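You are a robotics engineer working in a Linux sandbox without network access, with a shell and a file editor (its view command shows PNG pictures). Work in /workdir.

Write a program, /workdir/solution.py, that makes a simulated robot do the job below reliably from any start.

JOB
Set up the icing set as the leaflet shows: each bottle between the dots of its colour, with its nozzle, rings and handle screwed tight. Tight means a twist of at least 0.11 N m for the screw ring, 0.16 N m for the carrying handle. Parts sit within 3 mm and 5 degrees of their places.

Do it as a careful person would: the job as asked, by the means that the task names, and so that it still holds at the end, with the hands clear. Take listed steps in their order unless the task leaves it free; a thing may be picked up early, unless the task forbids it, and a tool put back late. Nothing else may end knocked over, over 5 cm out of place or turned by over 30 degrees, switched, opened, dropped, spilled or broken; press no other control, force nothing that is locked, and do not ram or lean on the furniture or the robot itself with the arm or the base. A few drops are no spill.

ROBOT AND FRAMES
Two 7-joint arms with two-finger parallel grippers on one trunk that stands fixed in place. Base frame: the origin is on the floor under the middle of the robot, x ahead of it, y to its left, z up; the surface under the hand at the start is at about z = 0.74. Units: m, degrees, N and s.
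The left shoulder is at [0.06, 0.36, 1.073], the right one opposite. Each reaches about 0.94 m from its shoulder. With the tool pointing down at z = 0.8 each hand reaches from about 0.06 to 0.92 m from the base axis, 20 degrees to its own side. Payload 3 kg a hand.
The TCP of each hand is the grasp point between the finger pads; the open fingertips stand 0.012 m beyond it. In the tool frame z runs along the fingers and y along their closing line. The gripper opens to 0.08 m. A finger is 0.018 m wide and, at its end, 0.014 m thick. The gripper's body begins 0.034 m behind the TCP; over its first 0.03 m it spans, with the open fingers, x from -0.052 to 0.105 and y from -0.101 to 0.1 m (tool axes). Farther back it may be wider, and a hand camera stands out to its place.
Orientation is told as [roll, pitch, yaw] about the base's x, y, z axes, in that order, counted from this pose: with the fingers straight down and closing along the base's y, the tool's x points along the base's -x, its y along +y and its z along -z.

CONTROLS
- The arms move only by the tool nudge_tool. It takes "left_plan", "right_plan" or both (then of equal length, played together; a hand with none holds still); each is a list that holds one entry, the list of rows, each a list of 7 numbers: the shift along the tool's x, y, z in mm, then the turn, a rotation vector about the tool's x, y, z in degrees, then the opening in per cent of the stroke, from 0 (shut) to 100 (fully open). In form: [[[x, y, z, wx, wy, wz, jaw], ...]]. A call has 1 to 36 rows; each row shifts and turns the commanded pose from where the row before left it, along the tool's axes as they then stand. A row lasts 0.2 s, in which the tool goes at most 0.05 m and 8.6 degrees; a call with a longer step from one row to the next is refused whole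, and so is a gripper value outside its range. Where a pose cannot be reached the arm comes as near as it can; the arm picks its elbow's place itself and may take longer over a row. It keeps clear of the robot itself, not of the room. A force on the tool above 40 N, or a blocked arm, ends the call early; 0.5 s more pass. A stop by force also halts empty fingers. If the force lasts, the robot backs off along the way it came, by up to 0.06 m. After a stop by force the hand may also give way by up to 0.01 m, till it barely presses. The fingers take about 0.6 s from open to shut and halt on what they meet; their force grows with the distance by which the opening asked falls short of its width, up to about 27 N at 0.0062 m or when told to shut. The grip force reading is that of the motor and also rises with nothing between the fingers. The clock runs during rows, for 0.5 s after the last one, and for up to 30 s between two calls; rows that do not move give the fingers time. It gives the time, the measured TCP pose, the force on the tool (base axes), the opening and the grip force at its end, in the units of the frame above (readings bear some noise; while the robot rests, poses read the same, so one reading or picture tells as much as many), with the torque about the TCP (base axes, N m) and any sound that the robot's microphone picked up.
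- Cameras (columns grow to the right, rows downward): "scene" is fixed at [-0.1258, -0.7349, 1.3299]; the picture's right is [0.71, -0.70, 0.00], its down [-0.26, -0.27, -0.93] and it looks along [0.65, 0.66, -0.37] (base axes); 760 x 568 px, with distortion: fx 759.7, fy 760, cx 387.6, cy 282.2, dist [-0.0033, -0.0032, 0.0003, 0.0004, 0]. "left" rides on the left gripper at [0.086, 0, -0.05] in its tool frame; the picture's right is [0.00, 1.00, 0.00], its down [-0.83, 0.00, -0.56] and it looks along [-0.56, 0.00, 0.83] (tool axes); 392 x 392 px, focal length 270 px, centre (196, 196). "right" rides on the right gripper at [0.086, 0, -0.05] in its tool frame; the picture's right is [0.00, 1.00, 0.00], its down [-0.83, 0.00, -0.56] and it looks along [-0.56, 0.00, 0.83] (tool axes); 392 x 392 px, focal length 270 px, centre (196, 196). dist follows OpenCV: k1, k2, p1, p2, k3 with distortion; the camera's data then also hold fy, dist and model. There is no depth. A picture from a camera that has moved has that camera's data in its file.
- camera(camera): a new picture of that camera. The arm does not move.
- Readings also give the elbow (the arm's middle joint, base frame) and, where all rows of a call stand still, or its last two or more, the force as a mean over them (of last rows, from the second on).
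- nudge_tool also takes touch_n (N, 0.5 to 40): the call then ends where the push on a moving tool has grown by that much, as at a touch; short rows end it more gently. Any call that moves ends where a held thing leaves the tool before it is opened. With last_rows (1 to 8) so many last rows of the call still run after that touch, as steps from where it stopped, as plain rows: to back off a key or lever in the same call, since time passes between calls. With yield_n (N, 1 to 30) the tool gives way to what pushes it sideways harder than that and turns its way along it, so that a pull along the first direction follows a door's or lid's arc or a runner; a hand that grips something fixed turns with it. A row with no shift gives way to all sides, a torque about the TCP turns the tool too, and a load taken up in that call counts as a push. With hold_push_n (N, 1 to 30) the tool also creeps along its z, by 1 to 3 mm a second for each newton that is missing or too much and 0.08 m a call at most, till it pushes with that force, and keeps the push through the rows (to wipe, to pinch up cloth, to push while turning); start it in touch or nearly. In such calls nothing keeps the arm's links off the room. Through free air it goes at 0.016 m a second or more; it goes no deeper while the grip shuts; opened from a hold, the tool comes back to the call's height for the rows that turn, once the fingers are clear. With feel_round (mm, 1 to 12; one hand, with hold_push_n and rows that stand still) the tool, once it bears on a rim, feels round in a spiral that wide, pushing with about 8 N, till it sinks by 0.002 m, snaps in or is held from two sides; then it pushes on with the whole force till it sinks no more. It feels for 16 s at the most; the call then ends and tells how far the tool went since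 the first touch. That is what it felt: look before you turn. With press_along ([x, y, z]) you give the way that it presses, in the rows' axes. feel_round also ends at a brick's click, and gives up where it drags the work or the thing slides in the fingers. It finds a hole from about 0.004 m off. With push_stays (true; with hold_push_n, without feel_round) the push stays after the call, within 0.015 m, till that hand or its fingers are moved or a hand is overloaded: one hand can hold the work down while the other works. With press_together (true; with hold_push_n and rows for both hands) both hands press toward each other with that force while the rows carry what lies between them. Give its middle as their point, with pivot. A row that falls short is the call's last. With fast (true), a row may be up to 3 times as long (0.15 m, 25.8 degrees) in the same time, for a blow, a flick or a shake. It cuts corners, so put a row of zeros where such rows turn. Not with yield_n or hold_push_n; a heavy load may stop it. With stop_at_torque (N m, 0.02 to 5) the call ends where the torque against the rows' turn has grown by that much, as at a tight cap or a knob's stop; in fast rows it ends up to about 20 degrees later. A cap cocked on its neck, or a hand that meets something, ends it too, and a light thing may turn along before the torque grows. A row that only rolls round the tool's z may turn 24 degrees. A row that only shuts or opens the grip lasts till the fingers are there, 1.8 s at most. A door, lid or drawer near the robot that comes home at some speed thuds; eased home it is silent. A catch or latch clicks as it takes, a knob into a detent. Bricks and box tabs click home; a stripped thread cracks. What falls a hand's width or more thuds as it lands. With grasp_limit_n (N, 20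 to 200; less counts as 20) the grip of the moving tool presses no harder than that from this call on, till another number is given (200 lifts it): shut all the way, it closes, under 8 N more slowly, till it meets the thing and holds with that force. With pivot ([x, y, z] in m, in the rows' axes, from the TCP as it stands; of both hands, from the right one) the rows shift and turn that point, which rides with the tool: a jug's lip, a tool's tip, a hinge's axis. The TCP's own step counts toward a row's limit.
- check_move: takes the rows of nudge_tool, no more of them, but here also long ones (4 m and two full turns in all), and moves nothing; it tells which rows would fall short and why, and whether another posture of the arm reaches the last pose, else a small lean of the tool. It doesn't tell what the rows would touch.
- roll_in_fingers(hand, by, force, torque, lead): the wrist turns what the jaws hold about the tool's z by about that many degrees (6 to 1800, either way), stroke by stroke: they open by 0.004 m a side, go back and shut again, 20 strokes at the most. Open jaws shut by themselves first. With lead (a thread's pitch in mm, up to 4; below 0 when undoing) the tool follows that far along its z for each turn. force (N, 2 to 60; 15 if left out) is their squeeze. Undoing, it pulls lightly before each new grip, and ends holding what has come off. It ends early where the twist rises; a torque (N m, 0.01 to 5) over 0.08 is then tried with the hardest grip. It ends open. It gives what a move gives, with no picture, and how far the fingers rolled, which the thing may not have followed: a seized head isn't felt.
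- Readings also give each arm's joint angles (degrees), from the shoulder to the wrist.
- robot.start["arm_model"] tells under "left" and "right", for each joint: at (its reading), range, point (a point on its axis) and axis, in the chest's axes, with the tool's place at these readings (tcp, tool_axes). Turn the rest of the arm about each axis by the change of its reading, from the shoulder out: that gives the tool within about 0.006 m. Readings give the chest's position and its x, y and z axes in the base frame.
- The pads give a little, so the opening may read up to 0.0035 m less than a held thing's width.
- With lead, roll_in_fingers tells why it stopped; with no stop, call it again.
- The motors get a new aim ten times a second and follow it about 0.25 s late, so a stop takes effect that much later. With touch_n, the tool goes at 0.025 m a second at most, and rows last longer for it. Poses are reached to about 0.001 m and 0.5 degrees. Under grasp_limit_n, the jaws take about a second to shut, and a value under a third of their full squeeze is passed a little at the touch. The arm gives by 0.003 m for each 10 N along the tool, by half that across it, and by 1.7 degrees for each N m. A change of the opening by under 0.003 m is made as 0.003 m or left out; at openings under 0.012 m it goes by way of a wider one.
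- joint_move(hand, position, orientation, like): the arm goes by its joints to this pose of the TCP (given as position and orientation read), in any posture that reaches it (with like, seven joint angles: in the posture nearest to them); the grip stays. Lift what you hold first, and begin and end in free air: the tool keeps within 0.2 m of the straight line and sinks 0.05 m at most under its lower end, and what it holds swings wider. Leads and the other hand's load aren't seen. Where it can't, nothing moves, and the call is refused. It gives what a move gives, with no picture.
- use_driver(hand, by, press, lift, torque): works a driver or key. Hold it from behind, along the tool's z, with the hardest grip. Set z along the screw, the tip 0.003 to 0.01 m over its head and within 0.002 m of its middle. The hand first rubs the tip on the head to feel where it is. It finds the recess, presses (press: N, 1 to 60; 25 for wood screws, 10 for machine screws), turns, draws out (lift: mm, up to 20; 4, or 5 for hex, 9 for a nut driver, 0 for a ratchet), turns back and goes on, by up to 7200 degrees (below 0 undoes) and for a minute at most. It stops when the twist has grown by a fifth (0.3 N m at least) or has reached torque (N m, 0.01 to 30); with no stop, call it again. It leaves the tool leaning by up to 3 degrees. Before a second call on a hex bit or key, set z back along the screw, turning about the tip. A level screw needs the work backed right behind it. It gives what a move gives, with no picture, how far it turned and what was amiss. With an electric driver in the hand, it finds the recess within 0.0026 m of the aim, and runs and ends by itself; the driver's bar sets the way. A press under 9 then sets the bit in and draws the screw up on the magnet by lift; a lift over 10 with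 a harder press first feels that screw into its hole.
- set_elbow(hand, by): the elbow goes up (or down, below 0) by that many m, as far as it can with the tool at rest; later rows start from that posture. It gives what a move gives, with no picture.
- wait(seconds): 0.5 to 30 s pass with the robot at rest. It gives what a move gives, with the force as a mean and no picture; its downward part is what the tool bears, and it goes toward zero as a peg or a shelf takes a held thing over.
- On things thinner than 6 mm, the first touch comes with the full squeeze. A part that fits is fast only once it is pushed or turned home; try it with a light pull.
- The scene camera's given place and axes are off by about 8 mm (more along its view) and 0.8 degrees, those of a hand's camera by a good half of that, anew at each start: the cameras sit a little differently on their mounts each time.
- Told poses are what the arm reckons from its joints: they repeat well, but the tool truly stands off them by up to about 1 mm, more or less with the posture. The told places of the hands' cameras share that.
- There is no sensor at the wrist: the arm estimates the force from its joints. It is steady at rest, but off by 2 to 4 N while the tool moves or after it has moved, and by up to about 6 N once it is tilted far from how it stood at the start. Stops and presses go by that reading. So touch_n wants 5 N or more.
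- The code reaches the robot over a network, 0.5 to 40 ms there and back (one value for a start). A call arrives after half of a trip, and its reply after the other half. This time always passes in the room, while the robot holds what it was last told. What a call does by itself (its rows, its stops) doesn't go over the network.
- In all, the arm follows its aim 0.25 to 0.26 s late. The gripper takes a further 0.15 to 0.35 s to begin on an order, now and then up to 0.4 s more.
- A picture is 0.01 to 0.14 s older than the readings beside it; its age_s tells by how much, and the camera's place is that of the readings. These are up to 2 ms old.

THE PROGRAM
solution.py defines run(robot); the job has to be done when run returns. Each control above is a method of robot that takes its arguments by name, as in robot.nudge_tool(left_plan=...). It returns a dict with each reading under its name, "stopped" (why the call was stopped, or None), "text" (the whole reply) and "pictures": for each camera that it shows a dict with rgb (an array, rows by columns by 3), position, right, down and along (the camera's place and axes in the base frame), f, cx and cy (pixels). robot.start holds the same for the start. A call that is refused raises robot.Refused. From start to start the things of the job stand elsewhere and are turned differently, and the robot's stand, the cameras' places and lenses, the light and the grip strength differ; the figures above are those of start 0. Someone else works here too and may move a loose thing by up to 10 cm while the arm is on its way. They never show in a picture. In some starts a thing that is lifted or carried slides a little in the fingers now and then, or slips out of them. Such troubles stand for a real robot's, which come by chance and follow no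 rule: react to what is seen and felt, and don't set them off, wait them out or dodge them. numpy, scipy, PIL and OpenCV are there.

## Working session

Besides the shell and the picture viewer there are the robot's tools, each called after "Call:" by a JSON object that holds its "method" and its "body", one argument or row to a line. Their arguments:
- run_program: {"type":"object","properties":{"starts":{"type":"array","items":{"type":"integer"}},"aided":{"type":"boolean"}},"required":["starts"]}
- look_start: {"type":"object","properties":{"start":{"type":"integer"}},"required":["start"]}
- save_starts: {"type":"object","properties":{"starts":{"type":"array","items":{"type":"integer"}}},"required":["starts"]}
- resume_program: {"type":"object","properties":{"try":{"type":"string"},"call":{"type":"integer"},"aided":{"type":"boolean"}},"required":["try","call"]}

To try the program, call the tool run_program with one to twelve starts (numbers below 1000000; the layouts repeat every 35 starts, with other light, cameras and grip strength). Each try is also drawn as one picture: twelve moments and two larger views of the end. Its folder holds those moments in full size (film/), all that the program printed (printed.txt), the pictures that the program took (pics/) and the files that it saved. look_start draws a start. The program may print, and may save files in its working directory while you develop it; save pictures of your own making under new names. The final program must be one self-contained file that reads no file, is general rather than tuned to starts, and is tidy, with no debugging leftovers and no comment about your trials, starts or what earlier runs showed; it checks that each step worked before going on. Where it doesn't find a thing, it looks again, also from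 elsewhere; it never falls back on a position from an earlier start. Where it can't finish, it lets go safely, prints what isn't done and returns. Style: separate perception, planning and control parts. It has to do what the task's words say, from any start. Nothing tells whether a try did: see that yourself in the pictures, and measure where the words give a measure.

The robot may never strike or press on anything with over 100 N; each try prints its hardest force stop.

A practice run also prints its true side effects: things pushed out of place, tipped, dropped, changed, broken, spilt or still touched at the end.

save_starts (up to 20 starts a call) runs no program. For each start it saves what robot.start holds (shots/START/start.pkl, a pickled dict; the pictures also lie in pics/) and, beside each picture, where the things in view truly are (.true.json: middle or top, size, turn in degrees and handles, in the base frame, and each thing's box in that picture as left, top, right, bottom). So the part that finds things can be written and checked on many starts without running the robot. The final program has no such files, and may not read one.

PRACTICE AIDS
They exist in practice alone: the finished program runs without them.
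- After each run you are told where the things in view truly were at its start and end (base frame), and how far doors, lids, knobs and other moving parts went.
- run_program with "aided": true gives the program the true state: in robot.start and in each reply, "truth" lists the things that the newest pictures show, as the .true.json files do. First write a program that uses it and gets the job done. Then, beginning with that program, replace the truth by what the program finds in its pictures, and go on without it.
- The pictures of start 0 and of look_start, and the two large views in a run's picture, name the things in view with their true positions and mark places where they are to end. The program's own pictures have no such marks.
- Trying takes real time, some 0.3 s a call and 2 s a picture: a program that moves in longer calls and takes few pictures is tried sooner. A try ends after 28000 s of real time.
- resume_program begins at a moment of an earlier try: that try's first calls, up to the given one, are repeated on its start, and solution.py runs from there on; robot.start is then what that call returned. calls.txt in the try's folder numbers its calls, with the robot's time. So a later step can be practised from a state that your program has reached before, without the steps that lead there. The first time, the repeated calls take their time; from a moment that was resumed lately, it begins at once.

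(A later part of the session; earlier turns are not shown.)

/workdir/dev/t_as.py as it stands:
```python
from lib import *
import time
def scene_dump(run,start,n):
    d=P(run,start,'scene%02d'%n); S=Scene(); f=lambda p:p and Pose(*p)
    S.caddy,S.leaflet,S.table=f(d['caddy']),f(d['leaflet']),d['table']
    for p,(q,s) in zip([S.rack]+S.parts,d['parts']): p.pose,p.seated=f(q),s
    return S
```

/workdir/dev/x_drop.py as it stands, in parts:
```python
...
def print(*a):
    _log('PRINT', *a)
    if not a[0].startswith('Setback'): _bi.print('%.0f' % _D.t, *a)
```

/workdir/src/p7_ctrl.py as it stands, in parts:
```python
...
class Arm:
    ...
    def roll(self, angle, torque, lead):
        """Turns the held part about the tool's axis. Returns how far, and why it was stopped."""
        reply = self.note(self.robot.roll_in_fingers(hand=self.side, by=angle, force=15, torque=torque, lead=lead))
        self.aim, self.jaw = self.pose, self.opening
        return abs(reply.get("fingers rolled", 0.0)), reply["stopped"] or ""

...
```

Call:
{"method": "run_program", "body": {
  "starts": [48,97,68,78,71,72,73,74,75,76,77,79],
  "aided": true
}}

```text
start 48: the program ran to its end; ended at 1053 s after 353 calls; force stops 0; side effects: none; picture: runs/022_start48/film.png
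truly, at the start (base frame, m): marble caddy middle [0.539, 0.084, 0.764], turned -89.0 degrees; chocolate icing bottle middle [0.611, 0.336, 0.789], turned 96.0 degrees; silver star nozzle middle [0.76, -0.181, 0.767], turned -88.0 degrees; pink icing bottle middle [0.745, 0.174, 0.789], turned -53.0 degrees; gold round nozzle middle [0.756, -0.071, 0.767], turned -88.0 degrees; green icing bottle middle [0.767, 0.281, 0.789], turned -73.0 degrees; blue leaf nozzle middle [0.759, -0.126, 0.767], turned -88.0 degrees; screw ring middle [0.784, 0.005, 0.747], turned -120.0 degrees; screw ring middle [0.585, -0.114, 0.747], turned -142.0 degrees; screw ring middle [0.671, -0.204, 0.747], turned -89.0 degrees; carrying handle middle [0.739, -0.259, 0.759], turned -141.0 degrees; icing set leaflet middle [0.942, 0.139, 0.873], turned -84.0 degrees; nozzle rack middle [0.76, -0.156, 0.753], turned -88.0 degrees
truly, at the end (base frame, m): marble caddy middle [0.539, 0.084, 0.764], turned -89.0 degrees; chocolate icing bottle middle [0.567, 0.132, 0.799], turned 61.0 degrees; silver star nozzle middle [0.567, 0.132, 0.861], turned -62.0 degrees; pink icing bottle middle [0.483, 0.083, 0.799], turned -89.0 degrees; gold round nozzle middle [0.482, 0.083, 0.861], turned -95.0 degrees; green icing bottle middle [0.567, 0.036, 0.799], turned -60.0 degrees; blue leaf nozzle middle [0.567, 0.035, 0.861], turned -67.0 degrees; screw ring middle [0.567, 0.036, 0.846], turned 113.0 degrees; screw ring middle [0.483, 0.083, 0.846], turned -118.0 degrees; screw ring middle [0.567, 0.132, 0.846], turned -4.0 degrees; carrying handle middle [0.539, 0.084, 0.845], turned 39.0 degrees
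201 Setback: stopped in row 9 (right hand): the held thing left the tool; the commanded pose is now the measured one.
523 Setback: stopped in row 9 (left hand): the held thing left the tool; the commanded pose is now the measured one.
861 Setback: stopped in row 11 (left hand): the held thing left the tool; the commanded pose is now the measured one.
1053 The icing set is assembled.
sim 1053 real 1822 calls 353 views 70

start 97: the program ran to its end; ended at 935 s after 278 calls; force stops 0; side effects: none; picture: runs/022_start97/film.png
truly, at the start (base frame, m): marble caddy middle [0.699, 0.158, 0.764], turned -81.0 degrees; chocolate icing bottle middle [0.754, 0.421, 0.789], turned -123.0 degrees; silver star nozzle middle [0.835, -0.157, 0.767], turned -70.0 degrees; pink icing bottle middle [0.755, 0.326, 0.789], turned -79.0 degrees; gold round nozzle middle [0.798, -0.053, 0.767], turned -70.0 degrees; green icing bottle middle [0.534, 0.277, 0.789], turned -88.0 degrees; blue leaf nozzle middle [0.817, -0.105, 0.767], turned -70.0 degrees; screw ring middle [0.53, 0.03, 0.747], turned -115.0 degrees; screw ring middle [0.612, -0.102, 0.747], turned -109.0 degrees; screw ring middle [0.674, -0.044, 0.747], turned 139.0 degrees; carrying handle middle [0.861, -0.195, 0.761], turned -159.0 degrees
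truly, at the end (base frame, m): marble caddy middle [0.699, 0.158, 0.764], turned -81.0 degrees; chocolate icing bottle middle [0.719, 0.21, 0.799], turned 161.0 degrees; silver star nozzle middle [0.719, 0.211, 0.861], turned 96.0 degrees; pink icing bottle middle [0.644, 0.15, 0.799], turned -82.0 degrees; gold round nozzle middle [0.644, 0.15, 0.861], turned -54.0 degrees; green icing bottle middle [0.734, 0.115, 0.799], turned -140.0 degrees; blue leaf nozzle middle [0.734, 0.115, 0.861], turned -29.0 degrees; screw ring middle [0.644, 0.15, 0.846], turned -135.0 degrees; screw ring middle [0.719, 0.21, 0.846], turned -116.0 degrees; screw ring middle [0.734, 0.115, 0.846], turned 133.0 degrees; carrying handle middle [0.699, 0.158, 0.845], turned -160.0 degrees
205 Setback: the right arm fell short.
221 Setback: the right arm fell short.
224 Setback: the right arm fell short.
680 Setback: the right arm fell short.
683 Setback: the right arm fell short.
935 The icing set is assembled.
sim 935 real 1789 calls 278 views 53

start 68: the program ran to its end; ended at 943 s after 338 calls; force stops 0; side effects: none; picture: runs/022_start68/film.png
truly, at the start (base frame, m): marble caddy middle [0.59, 0.091, 0.764], turned 160.0 degrees; chocolate icing bottle middle [0.711, 0.34, 0.789], turned -47.0 degrees; silver star nozzle middle [0.765, -0.212, 0.767], turned -115.0 degrees; pink icing bottle middle [0.723, 0.259, 0.789], turned 146.0 degrees; gold round nozzle middle [0.811, -0.112, 0.767], turned -115.0 degrees; green icing bottle middle [0.536, 0.301, 0.789], turned -116.0 degrees; blue leaf nozzle middle [0.788, -0.162, 0.767], turned -115.0 degrees; screw ring middle [0.609, -0.066, 0.747], turned -98.0 degrees; screw ring middle [0.54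, -0.138, 0.747], turned -103.0 degrees; screw ring middle [0.623, -0.158, 0.747], turned -112.0 degrees; carrying handle middle [0.741, -0.265, 0.824], turned -115.0 degrees; nozzle rack middle [0.776, -0.189, 0.753], turned -115.0 degrees; icing set leaflet middle [0.886, 0.17, 0.873], turned -90.0 degrees
truly, at the end (base frame, m): marble caddy middle [0.59, 0.091, 0.764], turned 160.0 degrees; chocolate icing bottle middle [0.626, 0.048, 0.799], turned 128.0 degrees; silver star nozzle middle [0.626, 0.047, 0.861], turned -104.0 degrees; pink icing bottle middle [0.609, 0.144, 0.799], turned 159.0 degrees; gold round nozzle middle [0.61, 0.144, 0.861], turned -66.0 degrees; green icing bottle middle [0.534, 0.082, 0.799], turned -80.0 degrees; blue leaf nozzle middle [0.534, 0.082, 0.861], turned -144.0 degrees; screw ring middle [0.609, 0.144, 0.846], turned -141.0 degrees; screw ring middle [0.534, 0.082, 0.846], turned -137.0 degrees; screw ring middle [0.626, 0.048, 0.846], turned -110.0 degrees; carrying handle middle [0.59, 0.091, 0.845], turned -53.0 degrees
84 Setback: stopped in row 1 (left hand): the held thing left the tool; the commanded pose is now the measured one.
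115 Setback: stopped in row 5 (left hand): the held thing left the tool; the commanded pose is now the measured one.
506 Setback: stopped in row 7 (left hand): the held thing left the tool; the commanded pose is now the measured one.
943 The icing set is assembled.
sim 943 real 1687 calls 338 views 72

start 78: the program ran to its end; ended at 802 s after 331 calls; force stops 11, the hardest at 57 N; side effects: none; picture: runs/022_start78/film.png
truly, at the start (base frame, m): marble caddy middle [0.583, 0.109, 0.764], turned 3.0 degrees; chocolate icing bottle middle [0.548, 0.453, 0.789], turned -134.0 degrees; silver star nozzle middle [0.791, -0.134, 0.767], turned -95.0 degrees; pink icing bottle middle [0.641, 0.259, 0.789], turned -98.0 degrees; gold round nozzle middle [0.799, -0.025, 0.767], turned -95.0 degrees; green icing bottle middle [0.547, 0.321, 0.789], turned -121.0 degrees; blue leaf nozzle middle [0.795, -0.079, 0.767], turned -95.0 degrees; screw ring middle [0.503, -0.068, 0.747], turned -57.0 degrees; screw ring middle [0.652, -0.037, 0.747], turned -102.0 degrees; screw ring middle [0.706, -0.149, 0.747], turned -97.0 degrees; carrying handle middle [0.765, -0.19, 0.76], turned -152.0 degrees; nozzle rack middle [0.793, -0.109, 0.753], turned -95.0 degrees; icing set leaflet middle [0.835, 0.319, 0.873], turned -95.0 degrees
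truly, at the end (base frame, m): marble caddy middle [0.583, 0.109, 0.764], turned 3.0 degrees; chocolate icing bottle middle [0.544, 0.621, 0.768], turned 180.0 degrees; silver star nozzle middle [0.791, -0.134, 0.767], turned -95.0 degrees; pink icing bottle middle [0.586, 0.054, 0.799], turned -178.0 degrees; gold round nozzle middle [0.799, -0.025, 0.767], turned -95.0 degrees; green icing bottle middle [0.63, 0.139, 0.799], turned 123.0 degrees; blue leaf nozzle middle [0.795, -0.079, 0.767], turned -95.0 degrees; screw ring middle [0.503, -0.068, 0.747], turned -57.0 degrees; screw ring middle [0.652, -0.037, 0.747], turned -102.0 degrees; screw ring middle [0.706, -0.149, 0.747], turned -97.0 degrees; carrying handle middle [0.765, -0.19, 0.76], turned -152.0 degrees
125 Setback: stopped in row 6 (left hand): the held thing left the tool; the commanded pose is now the measured one.
591 Setback: the chocolate bottle could not be brought within reach.
639 Setback: stopped in row 16 (left hand): the force on the tool passed its limit at 57 N (the readings are from after the stop); the commanded pose is now the measured one.
640 Setback: stopped in row 3 (left hand): the force on the tool passed its limit at 40 N (the readings are from after the stop); the commanded pose is now the measured one.
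691 Setback: stopped in row 16 (left hand): the force on the tool passed its limit at 47 N (the readings are from after the stop); the commanded pose is now the measured one.
693 Setback: stopped in row 3 (left hand): the force on the tool passed its limit at 40 N (the readings are from after the stop); the commanded pose is now the measured one.
740 Setback: stopped in row 14 (left hand): the force on the tool passed its limit at 55 N (the readings are from after the stop); the commanded pose is now the measured one.
742 Setback: stopped in row 2 (left hand): the force on the tool passed its limit at 40 N (the readings are from after the stop); the commanded pose is now the measured one.
743 Setback: stopped in row 5 (left hand): the force on the tool passed its limit at 40 N (the readings are from after the stop); the commanded pose is now the measured one.
788 Setback: stopped in row 15 (left hand): the force on the tool passed its limit at 40 N (the readings are from after the stop); the commanded pose is now the measured one.
789 Setback: stopped in row 3 (left hand): the force on the tool passed its limit at 40 N (the readings are from after the stop); the commanded pose is now the measured one.
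790 Setback: stopped in row 3 (left hand): the force on the tool passed its limit at 40 N (the readings are from after the stop); the commanded pose is now the measured one.
800 Setback: stopped in row 16 (left hand): the force on the tool passed its limit at 40 N (the readings are from after the stop); the commanded pose is now the measured one.
802 Not done: the chocolate bottle is not in its pocket; the pink bottle has no nozzle; the green bottle has no nozzle; the chocolate bottle has no nozzle; the pink bottle has no tight ring; the green bottle has no tight ring; the chocolate bottle has no tight ring; the handle is not tight on the caddy.
sim 802 real 1406 calls 331 views 75

start 71: the program ran to its end; ended at 677 s after 190 calls; force stops 0; side effects: none; picture: runs/022_start71/film.png
truly, at the start (base frame, m): marble caddy middle [0.567, 0.215, 0.764], turned 95.0 degrees; chocolate icing bottle middle [0.51, 0.466, 0.789], turned -53.0 degrees; silver star nozzle middle [0.676, -0.076, 0.767], turned -91.0 degrees; pink icing bottle middle [0.672, 0.405, 0.789], turned -69.0 degrees; gold round nozzle middle [0.678, 0.034, 0.767], turned -91.0 degrees; green icing bottle middle [0.501, 0.382, 0.789], turned -125.0 degrees; blue leaf nozzle middle [0.677, -0.021, 0.767], turned -91.0 degrees; screw ring middle [0.569, 0.071, 0.747], turned -71.0 degrees; screw ring middle [0.475, -0.018, 0.747], turned -88.0 degrees; screw ring middle [0.596, -0.037, 0.747], turned -70.0 degrees; carrying handle middle [0.675, -0.134, 0.824], turned -91.0 degrees; nozzle rack middle [0.676, -0.051, 0.753], turned -91.0 degrees
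truly, at the end (base frame, m): marble caddy middle [0.567, 0.215, 0.764], turned 95.0 degrees; chocolate icing bottle middle [0.544, 0.164, 0.799], turned 66.0 degrees; silver star nozzle middle [0.543, 0.164, 0.861], turned -32.0 degrees; pink icing bottle middle [0.622, 0.22, 0.799], turned -84.0 degrees; gold round nozzle middle [0.622, 0.22, 0.861], turned -77.0 degrees; green icing bottle middle [0.534, 0.261, 0.799], turned 126.0 degrees; blue leaf nozzle middle [0.534, 0.261, 0.861], turned -71.0 degrees; screw ring middle [0.622, 0.22, 0.846], turned 134.0 degrees; screw ring middle [0.534, 0.261, 0.846], turned -75.0 degrees; screw ring middle [0.544, 0.164, 0.846], turned -118.0 degrees; carrying handle middle [0.567, 0.215, 0.845], turned -70.0 degrees
677 The icing set is assembled.
sim 677 real 1375 calls 190 views 41

start 72: the program ran to its end; ended at 688 s after 204 calls; force stops 0; side effects: none; picture: runs/022_start72/film.png
truly, at the start (base frame, m): marble caddy middle [0.598, 0.048, 0.764], turned -91.0 degrees; chocolate icing bottle middle [0.63, 0.328, 0.789], turned -57.0 degrees; silver star nozzle middle [0.664, -0.203, 0.767], turned -88.0 degrees; pink icing bottle middle [0.655, 0.24, 0.789], turned -74.0 degrees; gold round nozzle middle [0.66, -0.093, 0.767], turned -88.0 degrees; green icing bottle middle [0.487, 0.198, 0.789], turned -158.0 degrees; blue leaf nozzle middle [0.662, -0.148, 0.767], turned -88.0 degrees; screw ring middle [0.462, -0.115, 0.747], turned -156.0 degrees; screw ring middle [0.524, -0.09, 0.747], turned -62.0 degrees; screw ring middle [0.566, -0.261, 0.747], turned -85.0 degrees; carrying handle middle [0.665, -0.261, 0.824], turned -88.0 degrees; icing set leaflet middle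 [0.832, 0.143, 0.873], turned -85.0 degrees; nozzle rack middle [0.663, -0.178, 0.753], turned -88.0 degrees
truly, at the end (base frame, m): marble caddy middle [0.598, 0.048, 0.764], turned -91.0 degrees; chocolate icing bottle middle [0.627, 0.096, 0.799], turned -121.0 degrees; silver star nozzle middle [0.627, 0.096, 0.861], turned -103.0 degrees; pink icing bottle middle [0.542, 0.049, 0.799], turned -91.0 degrees; gold round nozzle middle [0.541, 0.05, 0.861], turned -98.0 degrees; green icing bottle middle [0.625, -0.001, 0.799], turned -150.0 degrees; blue leaf nozzle middle [0.625, -0.001, 0.861], turned -48.0 degrees; screw ring middle [0.625, -0.001, 0.846], turned -165.0 degrees; screw ring middle [0.542, 0.049, 0.846], turned -58.0 degrees; screw ring middle [0.627, 0.096, 0.846], turned -33.0 degrees; carrying handle middle [0.598, 0.048, 0.845], turned -58.0 degrees
688 The icing set is assembled.
sim 688 real 1357 calls 204 views 41

start 73: the program ran to its end; ended at 761 s after 221 calls; force stops 0; side effects: none; picture: runs/022_start73/film.png
truly, at the start (base frame, m): marble caddy middle [0.62, 0.167, 0.764], turned 2.0 degrees; chocolate icing bottle middle [0.698, 0.422, 0.789], turned -66.0 degrees; silver star nozzle middle [0.694, -0.171, 0.767], turned -94.0 degrees; pink icing bottle middle [0.696, 0.346, 0.789], turned -100.0 degrees; gold round nozzle middle [0.701, -0.061, 0.767], turned -94.0 degrees; green icing bottle middle [0.451, 0.266, 0.789], turned -124.0 degrees; blue leaf nozzle middle [0.698, -0.116, 0.767], turned -94.0 degrees; screw ring middle [0.576, 0.018, 0.747], turned -66.0 degrees; screw ring middle [0.585, -0.067, 0.747], turned -121.0 degrees; screw ring middle [0.552, -0.159, 0.747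], turned -118.0 degrees; carrying handle middle [0.711, -0.232, 0.762], turned -85.0 degrees; nozzle rack middle [0.696, -0.146, 0.753], turned -94.0 degrees; icing set leaflet middle [0.844, 0.256, 0.873], turned -91.0 degrees
truly, at the end (base frame, m): marble caddy middle [0.62, 0.167, 0.764], turned 2.0 degrees; chocolate icing bottle middle [0.569, 0.193, 0.799], turned -117.0 degrees; silver star nozzle middle [0.569, 0.192, 0.861], turned -46.0 degrees; pink icing bottle middle [0.623, 0.111, 0.799], turned -87.0 degrees; gold round nozzle middle [0.623, 0.111, 0.861], turned -84.0 degrees; green icing bottle middle [0.667, 0.197, 0.799], turned 123.0 degrees; blue leaf nozzle middle [0.667, 0.196, 0.861], turned -118.0 degrees; screw ring middle [0.623, 0.111, 0.846], turned -83.0 degrees; screw ring middle [0.667, 0.197, 0.846], turned -115.0 degrees; screw ring middle [0.569, 0.193, 0.846], turned -124.0 degrees; carrying handle middle [0.62, 0.167, 0.845], turned 129.0 degrees
761 The icing set is assembled.
sim 761 real 1532 calls 221 views 45

start 74: the program ran to its end; ended at 779 s after 227 calls; force stops 0; side effects: none; picture: runs/022_start74/film.png
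truly, at the start (base frame, m): marble caddy middle [0.609, 0.094, 0.764], turned -94.0 degrees; chocolate icing bottle middle [0.536, 0.376, 0.789], turned -153.0 degrees; silver star nozzle middle [0.777, -0.126, 0.767], turned -94.0 degrees; pink icing bottle middle [0.636, 0.272, 0.789], turned 26.0 degrees; gold round nozzle middle [0.785, -0.016, 0.767], turned -94.0 degrees; green icing bottle middle [0.51, 0.282, 0.789], turned -114.0 degrees; blue leaf nozzle middle [0.781, -0.071, 0.767], turned -94.0 degrees; screw ring middle [0.53, -0.116, 0.747], turned -10.0 degrees; screw ring middle [0.641, -0.153, 0.747], turned 155.0 degrees; screw ring middle [0.696, -0.141, 0.747], turned -94.0 degrees; carrying handle middle [0.777, -0.169, 0.759], turned 52.0 degrees; icing set leaflet middle [0.876, 0.245, 0.873], turned -93.0 degrees; nozzle rack middle [0.779, -0.101, 0.753], turned -94.0 degrees
truly, at the end (base frame, m): marble caddy middle [0.609, 0.094, 0.764], turned -95.0 degrees; chocolate icing bottle middle [0.64, 0.14, 0.799], turned 146.0 degrees; silver star nozzle middle [0.641, 0.139, 0.861], turned -55.0 degrees; pink icing bottle middle [0.553, 0.099, 0.799], turned -5.0 degrees; gold round nozzle middle [0.552, 0.099, 0.861], turned -57.0 degrees; green icing bottle middle [0.633, 0.044, 0.799], turned -63.0 degrees; blue leaf nozzle middle [0.632, 0.043, 0.861], turned -79.0 degrees; screw ring middle [0.553, 0.099, 0.846], turned -5.0 degrees; screw ring middle [0.64, 0.14, 0.846], turned 170.0 degrees; screw ring middle [0.633, 0.044, 0.846], turned -50.0 degrees; carrying handle middle [0.609, 0.094, 0.845], turned 145.0 degrees
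579 Setback: the right arm fell short.
779 The icing set is assembled.
sim 779 real 1537 calls 227 views 46

start 75: the program ran to its end; ended at 924 s after 300 calls; force stops 0; side effects: none; picture: runs/022_start75/film.png
truly, at the start (base frame, m): marble caddy middle [0.627, 0.105, 0.764], turned 108.0 degrees; chocolate icing bottle middle [0.74, 0.383, 0.789], turned 122.0 degrees; silver star nozzle middle [0.784, -0.191, 0.767], turned -89.0 degrees; pink icing bottle middle [0.749, 0.3, 0.789], turned -118.0 degrees; gold round nozzle middle [0.782, -0.081, 0.767], turned -89.0 degrees; green icing bottle middle [0.624, 0.282, 0.789], turned 48.0 degrees; blue leaf nozzle middle [0.783, -0.136, 0.767], turned -89.0 degrees; screw ring middle [0.679, -0.082, 0.747], turned -96.0 degrees; screw ring middle [0.701, -0.137, 0.747], turned 99.0 degrees; screw ring middle [0.582, -0.174, 0.747], turned -61.0 degrees; carrying handle middle [0.785, -0.249, 0.824], turned -89.0 degrees; nozzle rack middle [0.784, -0.166, 0.753], turned -89.0 degrees; icing set leaflet middle [0.939, 0.161, 0.873], turned -93.0 degrees
truly, at the end (base frame, m): marble caddy middle [0.627, 0.105, 0.764], turned 108.0 degrees; chocolate icing bottle middle [0.616, 0.05, 0.799], turned 78.0 degrees; silver star nozzle middle [0.615, 0.051, 0.861], turned 76.0 degrees; pink icing bottle middle [0.68, 0.122, 0.799], turned 108.0 degrees; gold round nozzle middle [0.68, 0.122, 0.861], turned -51.0 degrees; green icing bottle middle [0.585, 0.142, 0.799], turned 48.0 degrees; blue leaf nozzle middle [0.586, 0.142, 0.861], turned -47.0 degrees; screw ring middle [0.68, 0.122, 0.846], turned -75.0 degrees; screw ring middle [0.585, 0.142, 0.846], turned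 101.0 degrees; screw ring middle [0.616, 0.05, 0.846], turned -158.0 degrees; carrying handle middle [0.627, 0.105, 0.845], turned -57.0 degrees
471 Setback: stopped in row 11 (left hand): the held thing left the tool; the commanded pose is now the measured one.
558 Setback: stopped in row 5 (right hand): the held thing left the tool; the commanded pose is now the measured one.
924 The icing set is assembled.
sim 924 real 1624 calls 300 views 60

start 76: the program ran to its end; ended at 723 s after 201 calls; force stops 0; side effects: none; picture: runs/022_start76/film.png
truly, at the start (base frame, m): marble caddy middle [0.621, 0.107, 0.764], turned 101.0 degrees; chocolate icing bottle middle [0.617, 0.36, 0.789], turned 157.0 degrees; silver star nozzle middle [0.705, -0.18, 0.767], turned -112.0 degrees; pink icing bottle middle [0.659, 0.277, 0.789], turned -121.0 degrees; gold round nozzle middle [0.747, -0.078, 0.767], turned -112.0 degrees; green icing bottle middle [0.476, 0.267, 0.789], turned -105.0 degrees; blue leaf nozzle middle [0.726, -0.129, 0.767], turned -112.0 degrees; screw ring middle [0.471, -0.014, 0.747], turned -79.0 degrees; screw ring middle [0.481, -0.118, 0.747], turned 74.0 degrees; screw ring middle [0.506, -0.238, 0.747], turned -125.0 degrees; carrying handle middle [0.683, -0.233, 0.824], turned -112.0 degrees; nozzle rack middle [0.714, -0.157, 0.753], turned -112.0 degrees
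truly, at the end (base frame, m): marble caddy middle [0.621, 0.107, 0.764], turned 101.0 degrees; chocolate icing bottle middle [0.603, 0.054, 0.799], turned 71.0 degrees; silver star nozzle middle [0.602, 0.053, 0.861], turned -90.0 degrees; pink icing bottle middle [0.676, 0.116, 0.799], turned -169.0 degrees; gold round nozzle middle [0.675, 0.116, 0.861], turned -97.0 degrees; green icing bottle middle [0.585, 0.149, 0.799], turned -140.0 degrees; blue leaf nozzle middle [0.585, 0.149, 0.861], turned -54.0 degrees; screw ring middle [0.676, 0.116, 0.846], turned -85.0 degrees; screw ring middle [0.585, 0.149, 0.846], turned 79.0 degrees; screw ring middle [0.603, 0.054, 0.846], turned -112.0 degrees; carrying handle middle [0.621, 0.107, 0.845], turned -90.0 degrees
723 The icing set is assembled.
sim 723 real 1417 calls 201 views 43

start 77: the program ran to its end; ended at 725 s after 229 calls; force stops 0; side effects: none; picture: runs/022_start77/film.png
truly, at the start (base frame, m): marble caddy middle [0.648, 0.085, 0.764], turned 79.0 degrees; silver star nozzle middle [0.745, -0.186, 0.767], turned -86.0 degrees; pink icing bottle middle [0.73, 0.32, 0.789], turned 145.0 degrees; gold round nozzle middle [0.737, -0.077, 0.767], turned -86.0 degrees; green icing bottle middle [0.601, 0.247, 0.789], turned 64.0 degrees; blue leaf nozzle middle [0.741, -0.132, 0.767], turned -86.0 degrees; screw ring middle [0.541, -0.077, 0.747], turned -115.0 degrees; screw ring middle [0.613, -0.109, 0.747], turned -87.0 degrees; screw ring middle [0.673, -0.218, 0.747], turned -84.0 degrees; carrying handle middle [0.749, -0.244, 0.824], turned -86.0 degrees; icing set leaflet middle [0.915, 0.135, 0.873], turned -94.0 degrees
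truly, at the end (base frame, m): marble caddy middle [0.648, 0.085, 0.764], turned 79.0 degrees; chocolate icing bottle middle [0.611, 0.043, 0.799], turned 140.0 degrees; silver star nozzle middle [0.611, 0.043, 0.861], turned 70.0 degrees; pink icing bottle middle [0.703, 0.074, 0.799], turned 79.0 degrees; gold round nozzle middle [0.703, 0.075, 0.861], turned -63.0 degrees; green icing bottle middle [0.63, 0.139, 0.799], turned 20.0 degrees; blue leaf nozzle middle [0.63, 0.139, 0.861], turned -35.0 degrees; screw ring middle [0.63, 0.139, 0.846], turned -127.0 degrees; screw ring middle [0.703, 0.074, 0.846], turned -114.0 degrees; screw ring middle [0.611, 0.043, 0.846], turned -49.0 degrees; carrying handle middle [0.648, 0.085, 0.845], turned -56.0 degrees
188 Setback: stopped in row 5 (right hand): the held thing left the tool; the commanded pose is now the measured one.
460 Setback: the fingers met something on the way to the ring.
725 The icing set is assembled.
sim 725 real 1408 calls 229 views 51

start 79: the program ran to its end; ended at 1268 s after 511 calls; force stops 5, the hardest at 63 N; side effects: none; picture: runs/022_start79/film.png
truly, at the start (base frame, m): marble caddy middle [0.619, 0.102, 0.764], turned -76.0 degrees; chocolate icing bottle middle [0.545, 0.418, 0.789], turned 84.0 degrees; silver star nozzle middle [0.733, -0.17, 0.767], turned -88.0 degrees; pink icing bottle middle [0.715, 0.263, 0.789], turned -62.0 degrees; gold round nozzle middle [0.73, -0.06, 0.767], turned -88.0 degrees; green icing bottle middle [0.631, 0.276, 0.789], turned -101.0 degrees; blue leaf nozzle middle [0.732, -0.115, 0.767], turned -88.0 degrees; screw ring middle [0.489, -0.065, 0.747], turned -78.0 degrees; screw ring middle [0.583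, -0.129, 0.747], turned -111.0 degrees; screw ring middle [0.632, -0.209, 0.747], turned -113.0 degrees; carrying handle middle [0.616, -0.336, 0.754], turned 44.0 degrees; nozzle rack middle [0.733, -0.145, 0.753], turned -88.0 degrees; icing set leaflet middle [0.869, 0.241, 0.873], turned -92.0 degrees
truly, at the end (base frame, m): marble caddy middle [0.619, 0.102, 0.764], turned -76.0 degrees; chocolate icing bottle middle [0.406, 0.059, 0.789], turned -14.0 degrees; silver star nozzle middle [0.406, 0.059, 0.851], turned -43.0 degrees; pink icing bottle middle [0.564, 0.089, 0.799], turned 14.0 degrees; gold round nozzle middle [0.564, 0.089, 0.861], turned -67.0 degrees; green icing bottle middle [0.657, 0.061, 0.799], turned -136.0 degrees; blue leaf nozzle middle [0.658, 0.062, 0.861], turned -77.0 degrees; screw ring middle [0.564, 0.089, 0.846], turned -87.0 degrees; screw ring middle [0.657, 0.061, 0.846], turned -130.0 degrees; screw ring middle [0.406, 0.059, 0.842], turned -90.0 degrees; carrying handle middle [0.616, -0.336, 0.754], turned 44.0 degrees
78 Setback: stopped in row 3 (left hand): the held thing left the tool; the commanded pose is now the measured one.
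247 Setback: stopped in row 14 (right hand): the held thing left the tool; the commanded pose is now the measured one.
307 Setback: stopped in row 3 (left hand): the held thing left the tool; the commanded pose is now the measured one.
380 Setback: the left arm fell short.
829 Setback: the silver nozzle left the fingers.
890 Setback: stopped in row 10 (right hand): the held thing left the tool; the commanded pose is now the measured one.
1246 Setback: the right arm fell short.
1252 Setback: stopped in row 23 (right hand): the force on the tool passed its limit at 44 N (the readings are from after the stop); the commanded pose is now the measured one.
1254 Setback: stopped in row 3 (right hand): the force on the tool passed its limit at 40 N (the readings are from after the stop); the commanded pose is now the measured one.
1256 Setback: stopped in row 3 (right hand): the force on the tool passed its limit at 44 N (the readings are from after the stop); the commanded pose is now the measured one.
1258 Setback: stopped in row 4 (right hand): the force on the tool passed its limit at 63 N (the readings are from after the stop); the commanded pose is now the measured one.
1260 Setback: stopped in row 4 (right hand): the force on the tool passed its limit at 46 N (the readings are from after the stop); the commanded pose is now the measured one.
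1268 Not done: the chocolate bottle has no tight ring; the handle is not tight on the caddy.
sim 1268 real 2047 calls 511 views 116
```

```bash
cd /workdir; ./S 22 78; ./L 22 78 112 260 200 | grep -v "refit\|DUMP\|caddy s" | sed -e 's/ F \[[^]]*\]//' | head -70
```

```text
## 022_start78
!124.7 the held thing left the tool f.81/90(90,e1) drag f.79/90(90,e1) f.80/90(90,e0) drag f.80/90(90,e1) f.82/90(90,e0) drag f.79/90(90,e1) f.80/90(90,e1) drag f.74/90(90,e0) f.74/90(90,e1) drag f.74/90(90,e1) f.78/90(90,e0) drag f.75/90(90,e0) f.72/90(90,e0) drag f.76/90(90,e1) f.75/90(90,e0) drag f.69/90(90,e1) f.73/90(90,e1) drag f.77/90(90,e1) f.76/89(90,e1) drag !591.0 the chocolate bottle could not be brought wi f.56/92(90,e1) f.76/89(90,e1) drag f.45/88(90,e4) !639.2 the force on the tool passed its limit at 57 !640.5 the force on the tool passed its limit at 40 f.50/90(90,e5) f.73/89(90,e1) drag f.45/88(90,e3) !691.3 the force on the tool passed its limit at 47 !692.6 the force on the tool passed its limit at 40 f.50/86(90,e3) f.73/89(90,e1) drag f.50/93(90,e3) !740.5 the force on the tool passed its limit at 55 !741.6 the force on the tool passed its limit at 40 !743.2 the force on the tool passed its limit at 40 f.53/92(90,e3) f.70/90(90,e1) drag f.49/89(90,e5) !787.7 the force on the tool passed its limit at 40 !789.0 the force on the tool passed its limit at 40 !790.4 the force on the tool passed its limit at 40 f.49/89(90,e4) !799.9 the force on the tool passed its limit at 40
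 113.6 #56 nudge l 8 [0.5879,0.2943,0.9162] [0.0,0.0,-95.0] op 0.0566 
 115.7 #57 nudge l 8 [0.5475,0.4521,0.9099] [0.0,-0.0,-42.0] op 0.0566 
 117.0 #59 nudge l 3 [0.5479,0.4516,0.8493] [0.0,0.0,-43.0] op 0.0566 
 120.3 #60 nudge l 14 {touch_n: 12} [0.5479,0.4514,0.8105] [0.0,0.0,-43.0] op 0.0566 
 121.9 #61 nudge l 1 [0.548,0.4514,0.8106] [-0.0,0.0,-43.0] op 0.0437 
 123.0 #62 nudge l 3 [0.548,0.452,0.8399] [-0.0,0.0,-43.0] op 0.0437 
 123.0 -- insert
 124.7 #63 nudge l 13 [0.5421,0.3178,0.8604] [0.0,0.0,-36.0] op 0.0 STOP stopped in row 6 (left hand): the held thing left the tool; the commanded pose is now the measured one 
 124.7 PRINT Setback: stopped in row 6 (left hand): the held thing left the tool; the commanded pose is now the measured one.
 125.4 #64 nudge l 1 [0.5421,0.3178,0.8605] [0.0,0.0,-36.0] op 0.0 
 126.7 #65 nudge l 1 [0.5421,0.3178,0.8605] [0.0,0.0,-36.0] op 0.0566 
 128.0 #66 nudge l 4 [0.5421,0.3171,0.9599] [0.0,-0.0,-36.0] op 0.0566 
 128.0 == search chocolate bottle
 130.8 #67 nudge l 11 [0.4932,0.2832,0.9667] [0.0,6.0,35.0] op 0.0795 
 130.8 TRUE chocolate icing bottle [0.554,0.314,0.768] yaw -172.0 tilt 90 was [0.548,0.453,0.789]
 132.8 #69 nudge l 6 [0.4978,0.3198,0.9666] [-0.0,5.0,-4.0] op 0.0795 
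 134.7 #70 nudge l 7 [0.5041,0.3643,0.9663] [0.0,6.0,-50.0] op 0.0795 
 134.7 find chocolate bottle [19,20] 9.8s | 0.81 at [0.5542,0.3134,0.7679] tilt 90.2 err [0.2,-0.6,-0.1] tilt 90 yaw -0.1 | 0.80 at [0.5542,0.3134,0.7679] tilt 90.1 err [0.2,-0.6,-0.1] tilt 90 yaw -0.
 134.7 -- inspect chocolate bottle
 143.5 #72 nudge l 4 [0.5242,0.3445,0.9046] [0.0,-1.0,-45.0] op 0.0795 
 145.5 #74 nudge l 7 [0.5239,0.3136,0.9051] [0.0,-1.0,-0.0] op 0.0795 
 147.4 #75 nudge l 7 [0.5239,0.2837,0.9051] [-0.0,-1.0,45.0] op 0.0795 
 147.4 find chocolate bottle [21,22] 1.0s | 0.81 at [0.5545,0.3134,0.7677] tilt 90.0 err [0.5,-0.6,-0.3] tilt 90 yaw -0.7 | 0.36 at [0.5527,0.3227,0.7624] tilt 88.8 err [-1.3,8.7,-5.6] tilt 90 yaw 0.1
 147.4 == seat_bottle chocolate
 147.4 plan chocolate bottle 0.1s None
 147.4 plan chocolate bottle 0.1s None
 147.4 plan chocolate bottle 0.1s None
 147.4 plan chocolate bottle 0.1s None
 147.4 plan chocolate bottle 0.2s None
 147.4 plan chocolate bottle 0.2s None
 147.4 plan chocolate bottle 0.2s None
 147.4 plan chocolate bottle 0.2s None
 147.4 plan chocolate bottle 0.2s None
 147.4 -- make_room chocolate bottle
 147.4 -- drag chocolate bottle
 155.0 #77 nudge l 8 [0.5396,0.293,0.9052] [1.0,-0.0,-8.0] op 0.0 
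 157.2 #78 nudge l 8 [0.5557,0.3025,0.9067] [0.0,0.0,-60.0] op 0.0 
 158.5 #79 nudge l 4 [0.5562,0.3021,0.827] [0.0,0.0,-60.0] op 0.0 
 160.1 #80 nudge l 5 {touch_n: 6} [0.5555,0.3023,0.8129] [0.0,0.0,-60.0] op 0.0 
 161.5 #81 nudge l 5 {touch_n: 6} [0.5561,0.3025,0.8081] [0.0,0.0,-60.0] op 0.0 STOP stopped in row 5 (left hand): TOUCH 
 162.3 #82 nudge l 1 [0.5564,0.3025,0.8081] [-0.0,-0.0,-60.0] op 0.0 
 164.8 #83 nudge l 10 {touch_n: 15} [0.5564,0.3325,0.8083] [0.0,-0.0,-60.0] op 0.0 
 166.2 #84 nudge l 4 [0.5559,0.3325,0.9059] [-0.0,-0.0,-60.0] op 0.0 
 166.2 == search chocolate bottle
 168.1 #85 nudge l 7 [0.5325,0.3162,0.9335] [-2.0,2.0,-15.0] op 0.0799 
 170.2 #86 nudge l 8 [0.5072,0.2969,0.9659] [0.0,6.0,37.0] op 0.0799 
 170.2 TRUE chocolate icing bottle [0.555,0.341,0.768] yaw -172.0 tilt 90 was [0.554,0.314,0.768]
 172.1 #88 nudge l 6 [0.5113,0.3337,0.9664] [-0.0,4.0,-2.0] op 0.0799 
 174.0 #89 nudge l 7 [0.5157,0.3777,0.9656] [0.0,6.0,-48.0] op 0.0799 
 174.0 find chocolate bottle [23,24] 9.5s | 0.79 at [0.5555,0.3409,0.7679] tilt 90.1 err [0.5,-0.1,-0.1] tilt 90 yaw -0.3 | 0.78 at [0.5555,0.3409,0.7679] tilt 90.1 err [0.5,-0.1,-0.1] tilt 90 yaw -0.
 174.0 -- inspect chocolate bottle
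 183.7 #91 nudge l 7 [0.5139,0.3499,0.9049] [0.0,-1.0,-12.0] op 0.0799 
 185.7 #93 nudge l 7 [0.5304,0.324,0.9048] [0.0,-1.0,33.0] op 0.0799 
 187.6 #94 nudge l 7 [0.5471,0.2994,0.9047] [0.0,-1.0,78.0] op 0.0799 
 187.6 find chocolate bottle [25,26] 1.1s | 0.80 at [0.555,0.3411,0.768] tilt 89.7 err [-0.0,0.1,0.0] tilt 90 yaw -0.8 | 0.36 at [0.5498,0.3412,0.763] tilt 88.8 err [-5.2,0.2,-5.0] tilt 90 yaw 1.9
 187.6 plan chocolate bottle 0.2s None
 187.6 plan chocolate bottle 0.1s None
 187.6 plan chocolate bottle 0.2s None
 187.6 plan chocolate bottle 0.3s None
 187.6 plan chocolate bottle 0.3s None
 187.6 plan chocolate bottle 0.4s None
 187.6 plan chocolate bottle 0.2s None
 187.6 plan chocolate bottle 0.2s None
 187.6 plan chocolate bottle 0.2s None
 187.6 -- make_room chocolate bottle
 187.6 -- drag chocolate bottle
 195.5 #96 nudge l 10 [0.5508,0.315,0.9059] [0.0,-0.0,8.0] op 0.0 
 198.0 #97 nudge l 10 [0.557,0.3302,0.9064] [-0.0,0.0,-60.0] op 0.0 
 199.3 #98 nudge l 4 [0.5563,0.3299,0.8268] [-0.0,0.0,-60.0] op 0.0 
 200.8 #99 nudge l 5 {touch_n: 6} [0.5561,0.33,0.8126] [-0.0,-0.0,-60.0] op 0.0 
```

View /workdir/runs/022_start78/film.png

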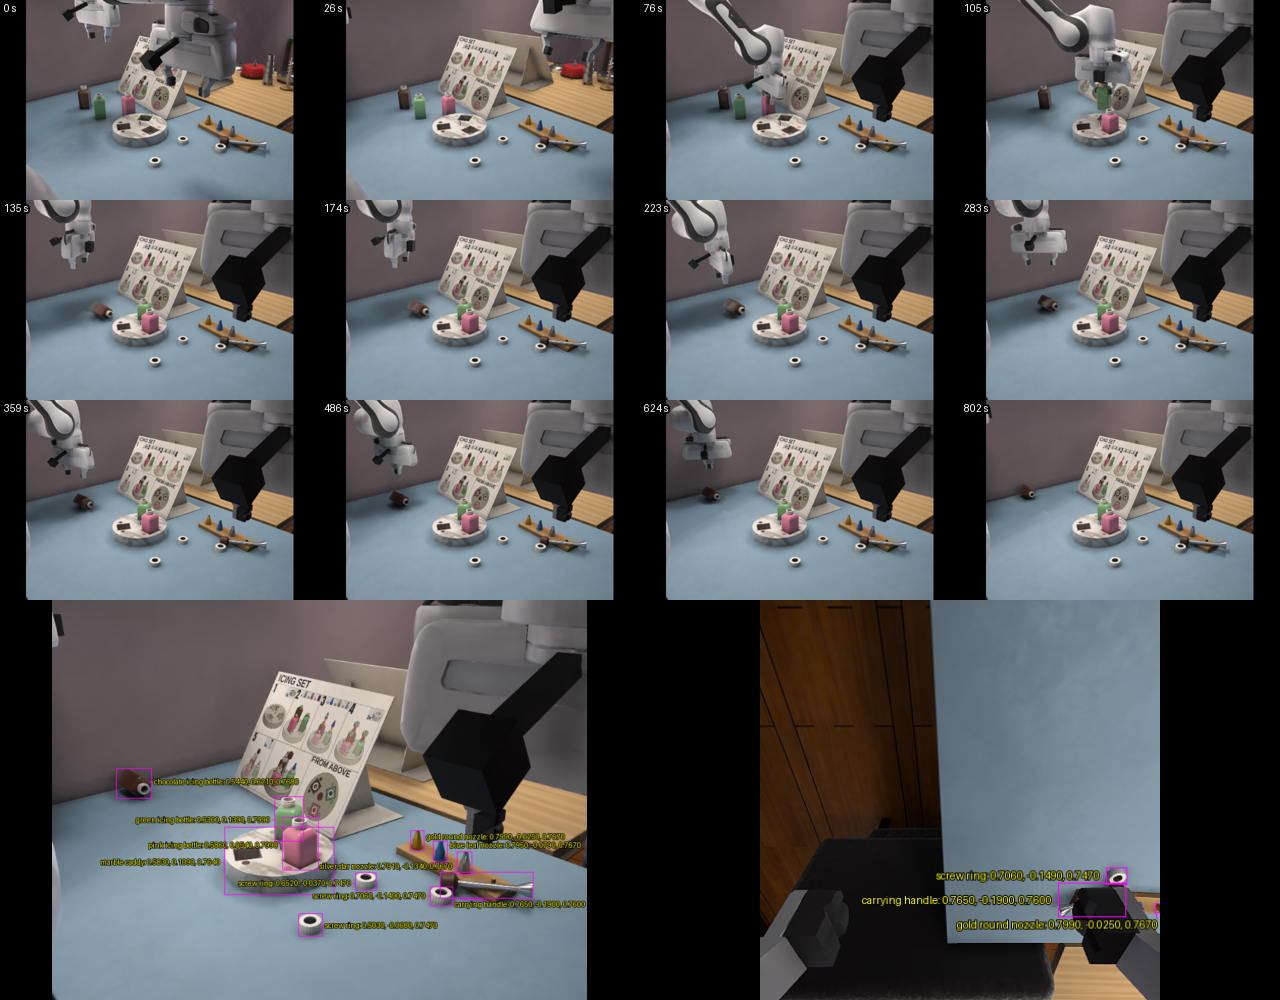

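```bash
cd /workdir && ./J 22 78 625 643 200 | cut -c1-150; cd dev; export OMP_NUM_THREADS=1 OPENBLAS_NUM_THREADS=1; python3 - <<'E'
from t_as import *
for st in (78,48,97,68,71,72,73,74,75,76,77,79):
    f=sorted(glob.glob('/workdir/runs/022_start%d/scene*.pkl'%st))
    if not f: continue
    S=scene_dump(22,st,1); T=S.table
    print(st,[(a.round(2).tolist(),b.round(2).tolist()) for a,b in zip(T,np.roll(T,-1,0)) if a[1]>.4 and np.linalg.norm(a-b)>.04])
E
```

```text
 626.4 #265 nudge l 5 {touch_n: 6} [0.5458,0.5663,0.8135] [0,0,60] op 0.0 j-28,23,4,131,-4,26,40 
 627.9 #266 nudge l 5 {touch_n: 6} [0.5465,0.5663,0.8082] [0,0,60] op 0.0 j-28,24,4,131,-4,25,40 STOP stopped in row 5 (left hand): TOUCH 
 628.6 #267 nudge l 1 [0.5462,0.5661,0.8081] [-0,-0,60] op 0.0 j-28,24,4,131,-4,25,40 
 631.3 #268 nudge l 11 {touch_n: 15} [0.5462,0.5963,0.8082] [-0,0,60] op 0.0 j-30,25,4,129,-4,26,36 
 632.6 #269 nudge l 4 [0.5453,0.5967,0.9063] [0,-0,60] op 0.0 j-30,13,4,129,-1,38,35 
 632.6 == search chocolate bottle
 634.0 #270 nudge l 4 [0.5201,0.5408,0.9657] [0,6,66] op 0.0799 j-28,1,6,133,5,50,40 
 634.0 TRUE chocolate icing bottle [0.546,0.599,0.768] yaw -174.0 tilt 90 was [0.544,0.577,0.768]
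 634.0 find chocolate bottle [62] 0.8s | 0.45 at [0.5442,0.5991,0.7642] tilt 88.5 err [-1.8,0.1,-3.8] tilt 90 yaw 3.5 | 0.36 at [0.5422,0.6242,0.7614]
 639.2 #272 nudge l 16 [0.3084,0.5994,1.059] [-5,-2,27] op 0.0799 j-32,-37,-14,155,-4,62,-15 STOP stopped in row 16 (left hand): the force on the tool
 639.2 PRINT Setback: stopped in row 16 (left hand): the force on the tool passed its limit at 57 N (the readings are from after the stop); the comman
 639.2 == search chocolate bottle
 640.5 #273 nudge l 21 [0.2816,0.5984,1.0583] [-6,-1,27] op 0.0799 j-33,-41,-16,157,-5,64,-17 STOP stopped in row 3 (left hand): the force on the tool
 640.5 PRINT Setback: stopped in row 3 (left hand): the force on the tool passed its limit at 40 N (the readings are from after the stop); the command
 640.5 == search chocolate bottle
78 [([0.98, 0.63], [0.97, 0.67]), ([0.96, 0.69], [0.49, 0.69]), ([0.49, 0.69], [0.37, 0.69]), ([0.35, 0.67], [0.2, 0.29])]
48 [([0.99, 0.66], [0.76, 0.69]), ([0.76, 0.69], [0.36, 0.69]), ([0.34, 0.68], [0.28, 0.45]), ([0.28, 0.45], [0.27, -0.01])]
97 [([1.0, 0.74], [0.3, 0.74]), ([0.28, 0.72], [0.28, -0.09])]
68 [([1.0, 0.69], [0.38, 0.69]), ([0.36, 0.67], [0.23, 0.32])]
73 [([0.96, 0.72], [0.75, 0.74]), ([0.75, 0.74], [0.46, 0.74]), ([0.43, 0.74], [0.36, 0.72]), ([0.34, 0.71], [0.2, 0.3])]
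74 [([0.96, 0.66], [0.75, 0.69]), ([0.75, 0.69], [0.37, 0.69]), ([0.35, 0.68], [0.2, 0.29])]
75 [([0.99, 0.69], [0.36, 0.69]), ([0.34, 0.67], [0.28, 0.38])]
76 [([0.96, 0.69], [0.52, 0.69]), ([0.52, 0.69], [0.37, 0.69]), ([0.34, 0.67], [0.2, 0.24])]
77 [([0.99, 0.69], [0.36, 0.69]), ([0.34, 0.68], [0.22, 0.26])]
79 [([0.96, 0.66], [0.74, 0.69]), ([0.74, 0.69], [0.36, 0.69]), ([0.34, 0.68], [0.2, 0.25])]
```

```bash
cd /workdir && ./S 22 79; ./L 22 79 815 1262 200 | grep  "PRINT\|TRUE\|== \|-- \|plan\|roll" | grep -v None | sed -e 's/ F \[[^]]*\]//' | cut -c1-170 | head -90
```

```text
## 022_start79
!78.1 the held thing left the tool f.91/0(0,e1) f.76/0(0,e1) !246.7 the held thing left the tool f.61/106(105,e1) f.73/103(105,e2) relay !307.4 the held thing left the tool f.67/104(105,e1) f.75/105(105,e1) relay !380.4 the left arm fell short. relay f.59/104(104,e2) f.57/104(104,e1) relay elbow f.49/105(104,e2) f.50/104(104,e1) f.74/104(104,e1) f.57/104(104,e1) relay f.51/103(104,e2) elbow f.55/105(104,e1) f.65/105(104,e1) relay elbow f.59/105(105,e1) f.53/106(105,e1) relay f.55/104(104,e2) f.54/103(104,e1) relay elbow f.54/105(104,e1) f.61/103(104,e2) relay !829.3 the silver nozzle left the fingers. f.55/105(105,e2) f.57/106(105,e2) relay hand_over !889.8 the held thing left the tool f.64/106(105,e1) f.50/102(105,e0) relay hand_over elbow !1246.0 the right arm fell short. put_aside !1252.4 the force on the tool passed its limit at 44 put_aside !1254.3 the force on the tool passed its limit at 40 put_aside !1256.3 the force on the tool passed its limit at 44 put_aside !1258.3 the force on the tool passed its limit at 63 put_aside !1260.4 the force on the tool passed its limit at 46
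 828.2 == set_down
 829.3 TRUE silver star nozzle [0.4,0.061,0.769] yaw 46.0 tilt 3 was [0.399,0.06,0.748]
 829.3 PRINT Setback: the silver nozzle left the fingers.
 832.1 == search silver nozzle
 839.1 TRUE silver star nozzle [0.365,0.06,0.749] yaw 109.0 tilt 105 was [0.4,0.061,0.769]
 842.8 -- inspect silver nozzle
 857.2 == seat_nozzle chocolate
 857.2 -- relay silver nozzle
 857.2 -- take silver nozzle
 887.1 -- hand_over
 889.8 PRINT Setback: stopped in row 10 (right hand): the held thing left the tool; the commanded pose is now the measured one.
 892.9 == search silver nozzle
 897.9 TRUE silver star nozzle [0.466,-0.005,0.749] yaw 154.0 tilt 105 was [0.365,0.06,0.749]
 901.6 -- inspect silver nozzle
 916.4 == seat_nozzle chocolate
 916.4 -- relay silver nozzle
 916.4 -- take silver nozzle
 941.6 -- hand_over
 952.1 TRUE silver star nozzle [0.527,-0.084,0.892] yaw -74.0 tilt 59 was [0.466,-0.005,0.749]
 960.6 == set_down
 971.5 TRUE silver star nozzle [0.4,0.063,0.8] yaw -40.0 tilt 9 was [0.527,-0.084,0.892]
 978.2 plan silver nozzle 0.3s (right,cost 0.27,[0.0235,0.0,0.034,0.0],[0.4,0.06,0.764],[0.46,-0.0,21.27,-48.57],[0.633,0.154,0.864],[0.68,0.0,60.94,-48.12])
 978.2 -- take silver nozzle
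 989.0 TRUE silver star nozzle [0.401,0.061,0.76] yaw -41.0 tilt 0 was [0.4,0.063,0.8]
 995.7 -- insert
1000.5 TRUE silver star nozzle [0.634,0.153,0.889] yaw -46.0 tilt 0 was [0.401,0.061,0.76]
1005.9 TRUE silver star nozzle [0.635,0.155,0.861] yaw -46.0 tilt 0 was [0.634,0.153,0.889]
1005.9 == screw_ring pink
1005.9 plan ring 0.1s (left,cost 0.14,[0.015,0.0,0.047,0.0],[0.489,-0.066,0.755],[0.53,0.01,27.67,44.74],[0.565,0.089,0.861],[0.49,0.0,35.22,51.8])
1005.9 -- take ring
1023.0 -- insert
1034.0 -- tighten ring
1087.2 #459 roll_ l {by: 720,force: 15,torque: 0.24,lead: 3.0} [0.5635,0.0885,0.8543] [0.0,1.0,-80.0] op 0.0512 {fingers rolled: 720.0,strokes: 6}
1100.7 #460 roll_ l {by: 720,force: 15,torque: 0.24,lead: 3.0} [0.564,0.0887,0.8541] [0.0,1.0,-101.0] op 0.0515 STOP the twist at the wrist rose to the torque asked for {
1114.3 #461 roll_ l {by: 120,force: 15,torque: 0.24,lead: 3.0} [0.5638,0.0883,0.8543] [-0.0,1.0,-124.0] op 0.051 STOP the twist at the wrist rose to the torque asked for 
1116.8 == screw_ring green
1116.8 plan ring 0.2s (left,cost 0.03,[0.015,0.0,0.047,0.0],[0.582,-0.129,0.755],[0.64,0.01,42.86,45.48],[0.658,0.061,0.861],[0.58,0.0,44.89,43.47])
1116.8 -- take ring
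1126.0 -- insert
1137.1 -- tighten ring
1190.2 #477 roll_ l {by: 720,force: 15,torque: 0.24,lead: 3.0} [0.6568,0.0613,0.8549] [0.0,-0.0,-71.0] op 0.0508 {fingers rolled: 720.0,strokes: 6}
1203.8 #478 roll_ l {by: 720,force: 15,torque: 0.24,lead: 3.0} [0.6569,0.0613,0.8549] [0.0,0.0,-93.0] op 0.05 STOP the twist at the wrist rose to the torque asked for {fi
1216.3 #479 roll_ l {by: 120,force: 15,torque: 0.24,lead: 3.0} [0.6571,0.061,0.8549] [0.0,0.0,-101.0] op 0.05 STOP the twist at the wrist rose to the torque asked for {fi
1218.8 == screw_ring chocolate
1218.8 plan ring 0.1s (right,cost 0.28,[0.015,0.0,0.047,0.0],[0.631,-0.21,0.755],[0.52,0.01,26.06,-45.08],[0.635,0.156,0.861],[0.68,0.0,61.09,-48.09])
1218.8 -- take ring
1233.8 -- insert
1246.0 PRINT Setback: the right arm fell short.
1246.8 -- put_aside
1246.8 == set_down
1252.4 PRINT Setback: stopped in row 23 (right hand): the force on the tool passed its limit at 44 N (the readings are from after the stop); the commanded pose is now the
1253.1 -- put_aside
1253.1 == set_down
1254.3 PRINT Setback: stopped in row 3 (right hand): the force on the tool passed its limit at 40 N (the readings are from after the stop); the commanded pose is now the 
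1255.0 -- put_aside
1255.0 == set_down
1256.3 PRINT Setback: stopped in row 3 (right hand): the force on the tool passed its limit at 44 N (the readings are from after the stop); the commanded pose is now the 
1257.0 -- put_aside
1257.0 == set_down
1258.3 PRINT Setback: stopped in row 4 (right hand): the force on the tool passed its limit at 63 N (the readings are from after the stop); the commanded pose is now the 
1259.0 -- put_aside
1259.0 == set_down
1260.4 PRINT Setback: stopped in row 4 (right hand): the force on the tool passed its limit at 46 N (the readings are from after the stop); the commanded pose is now the 
```

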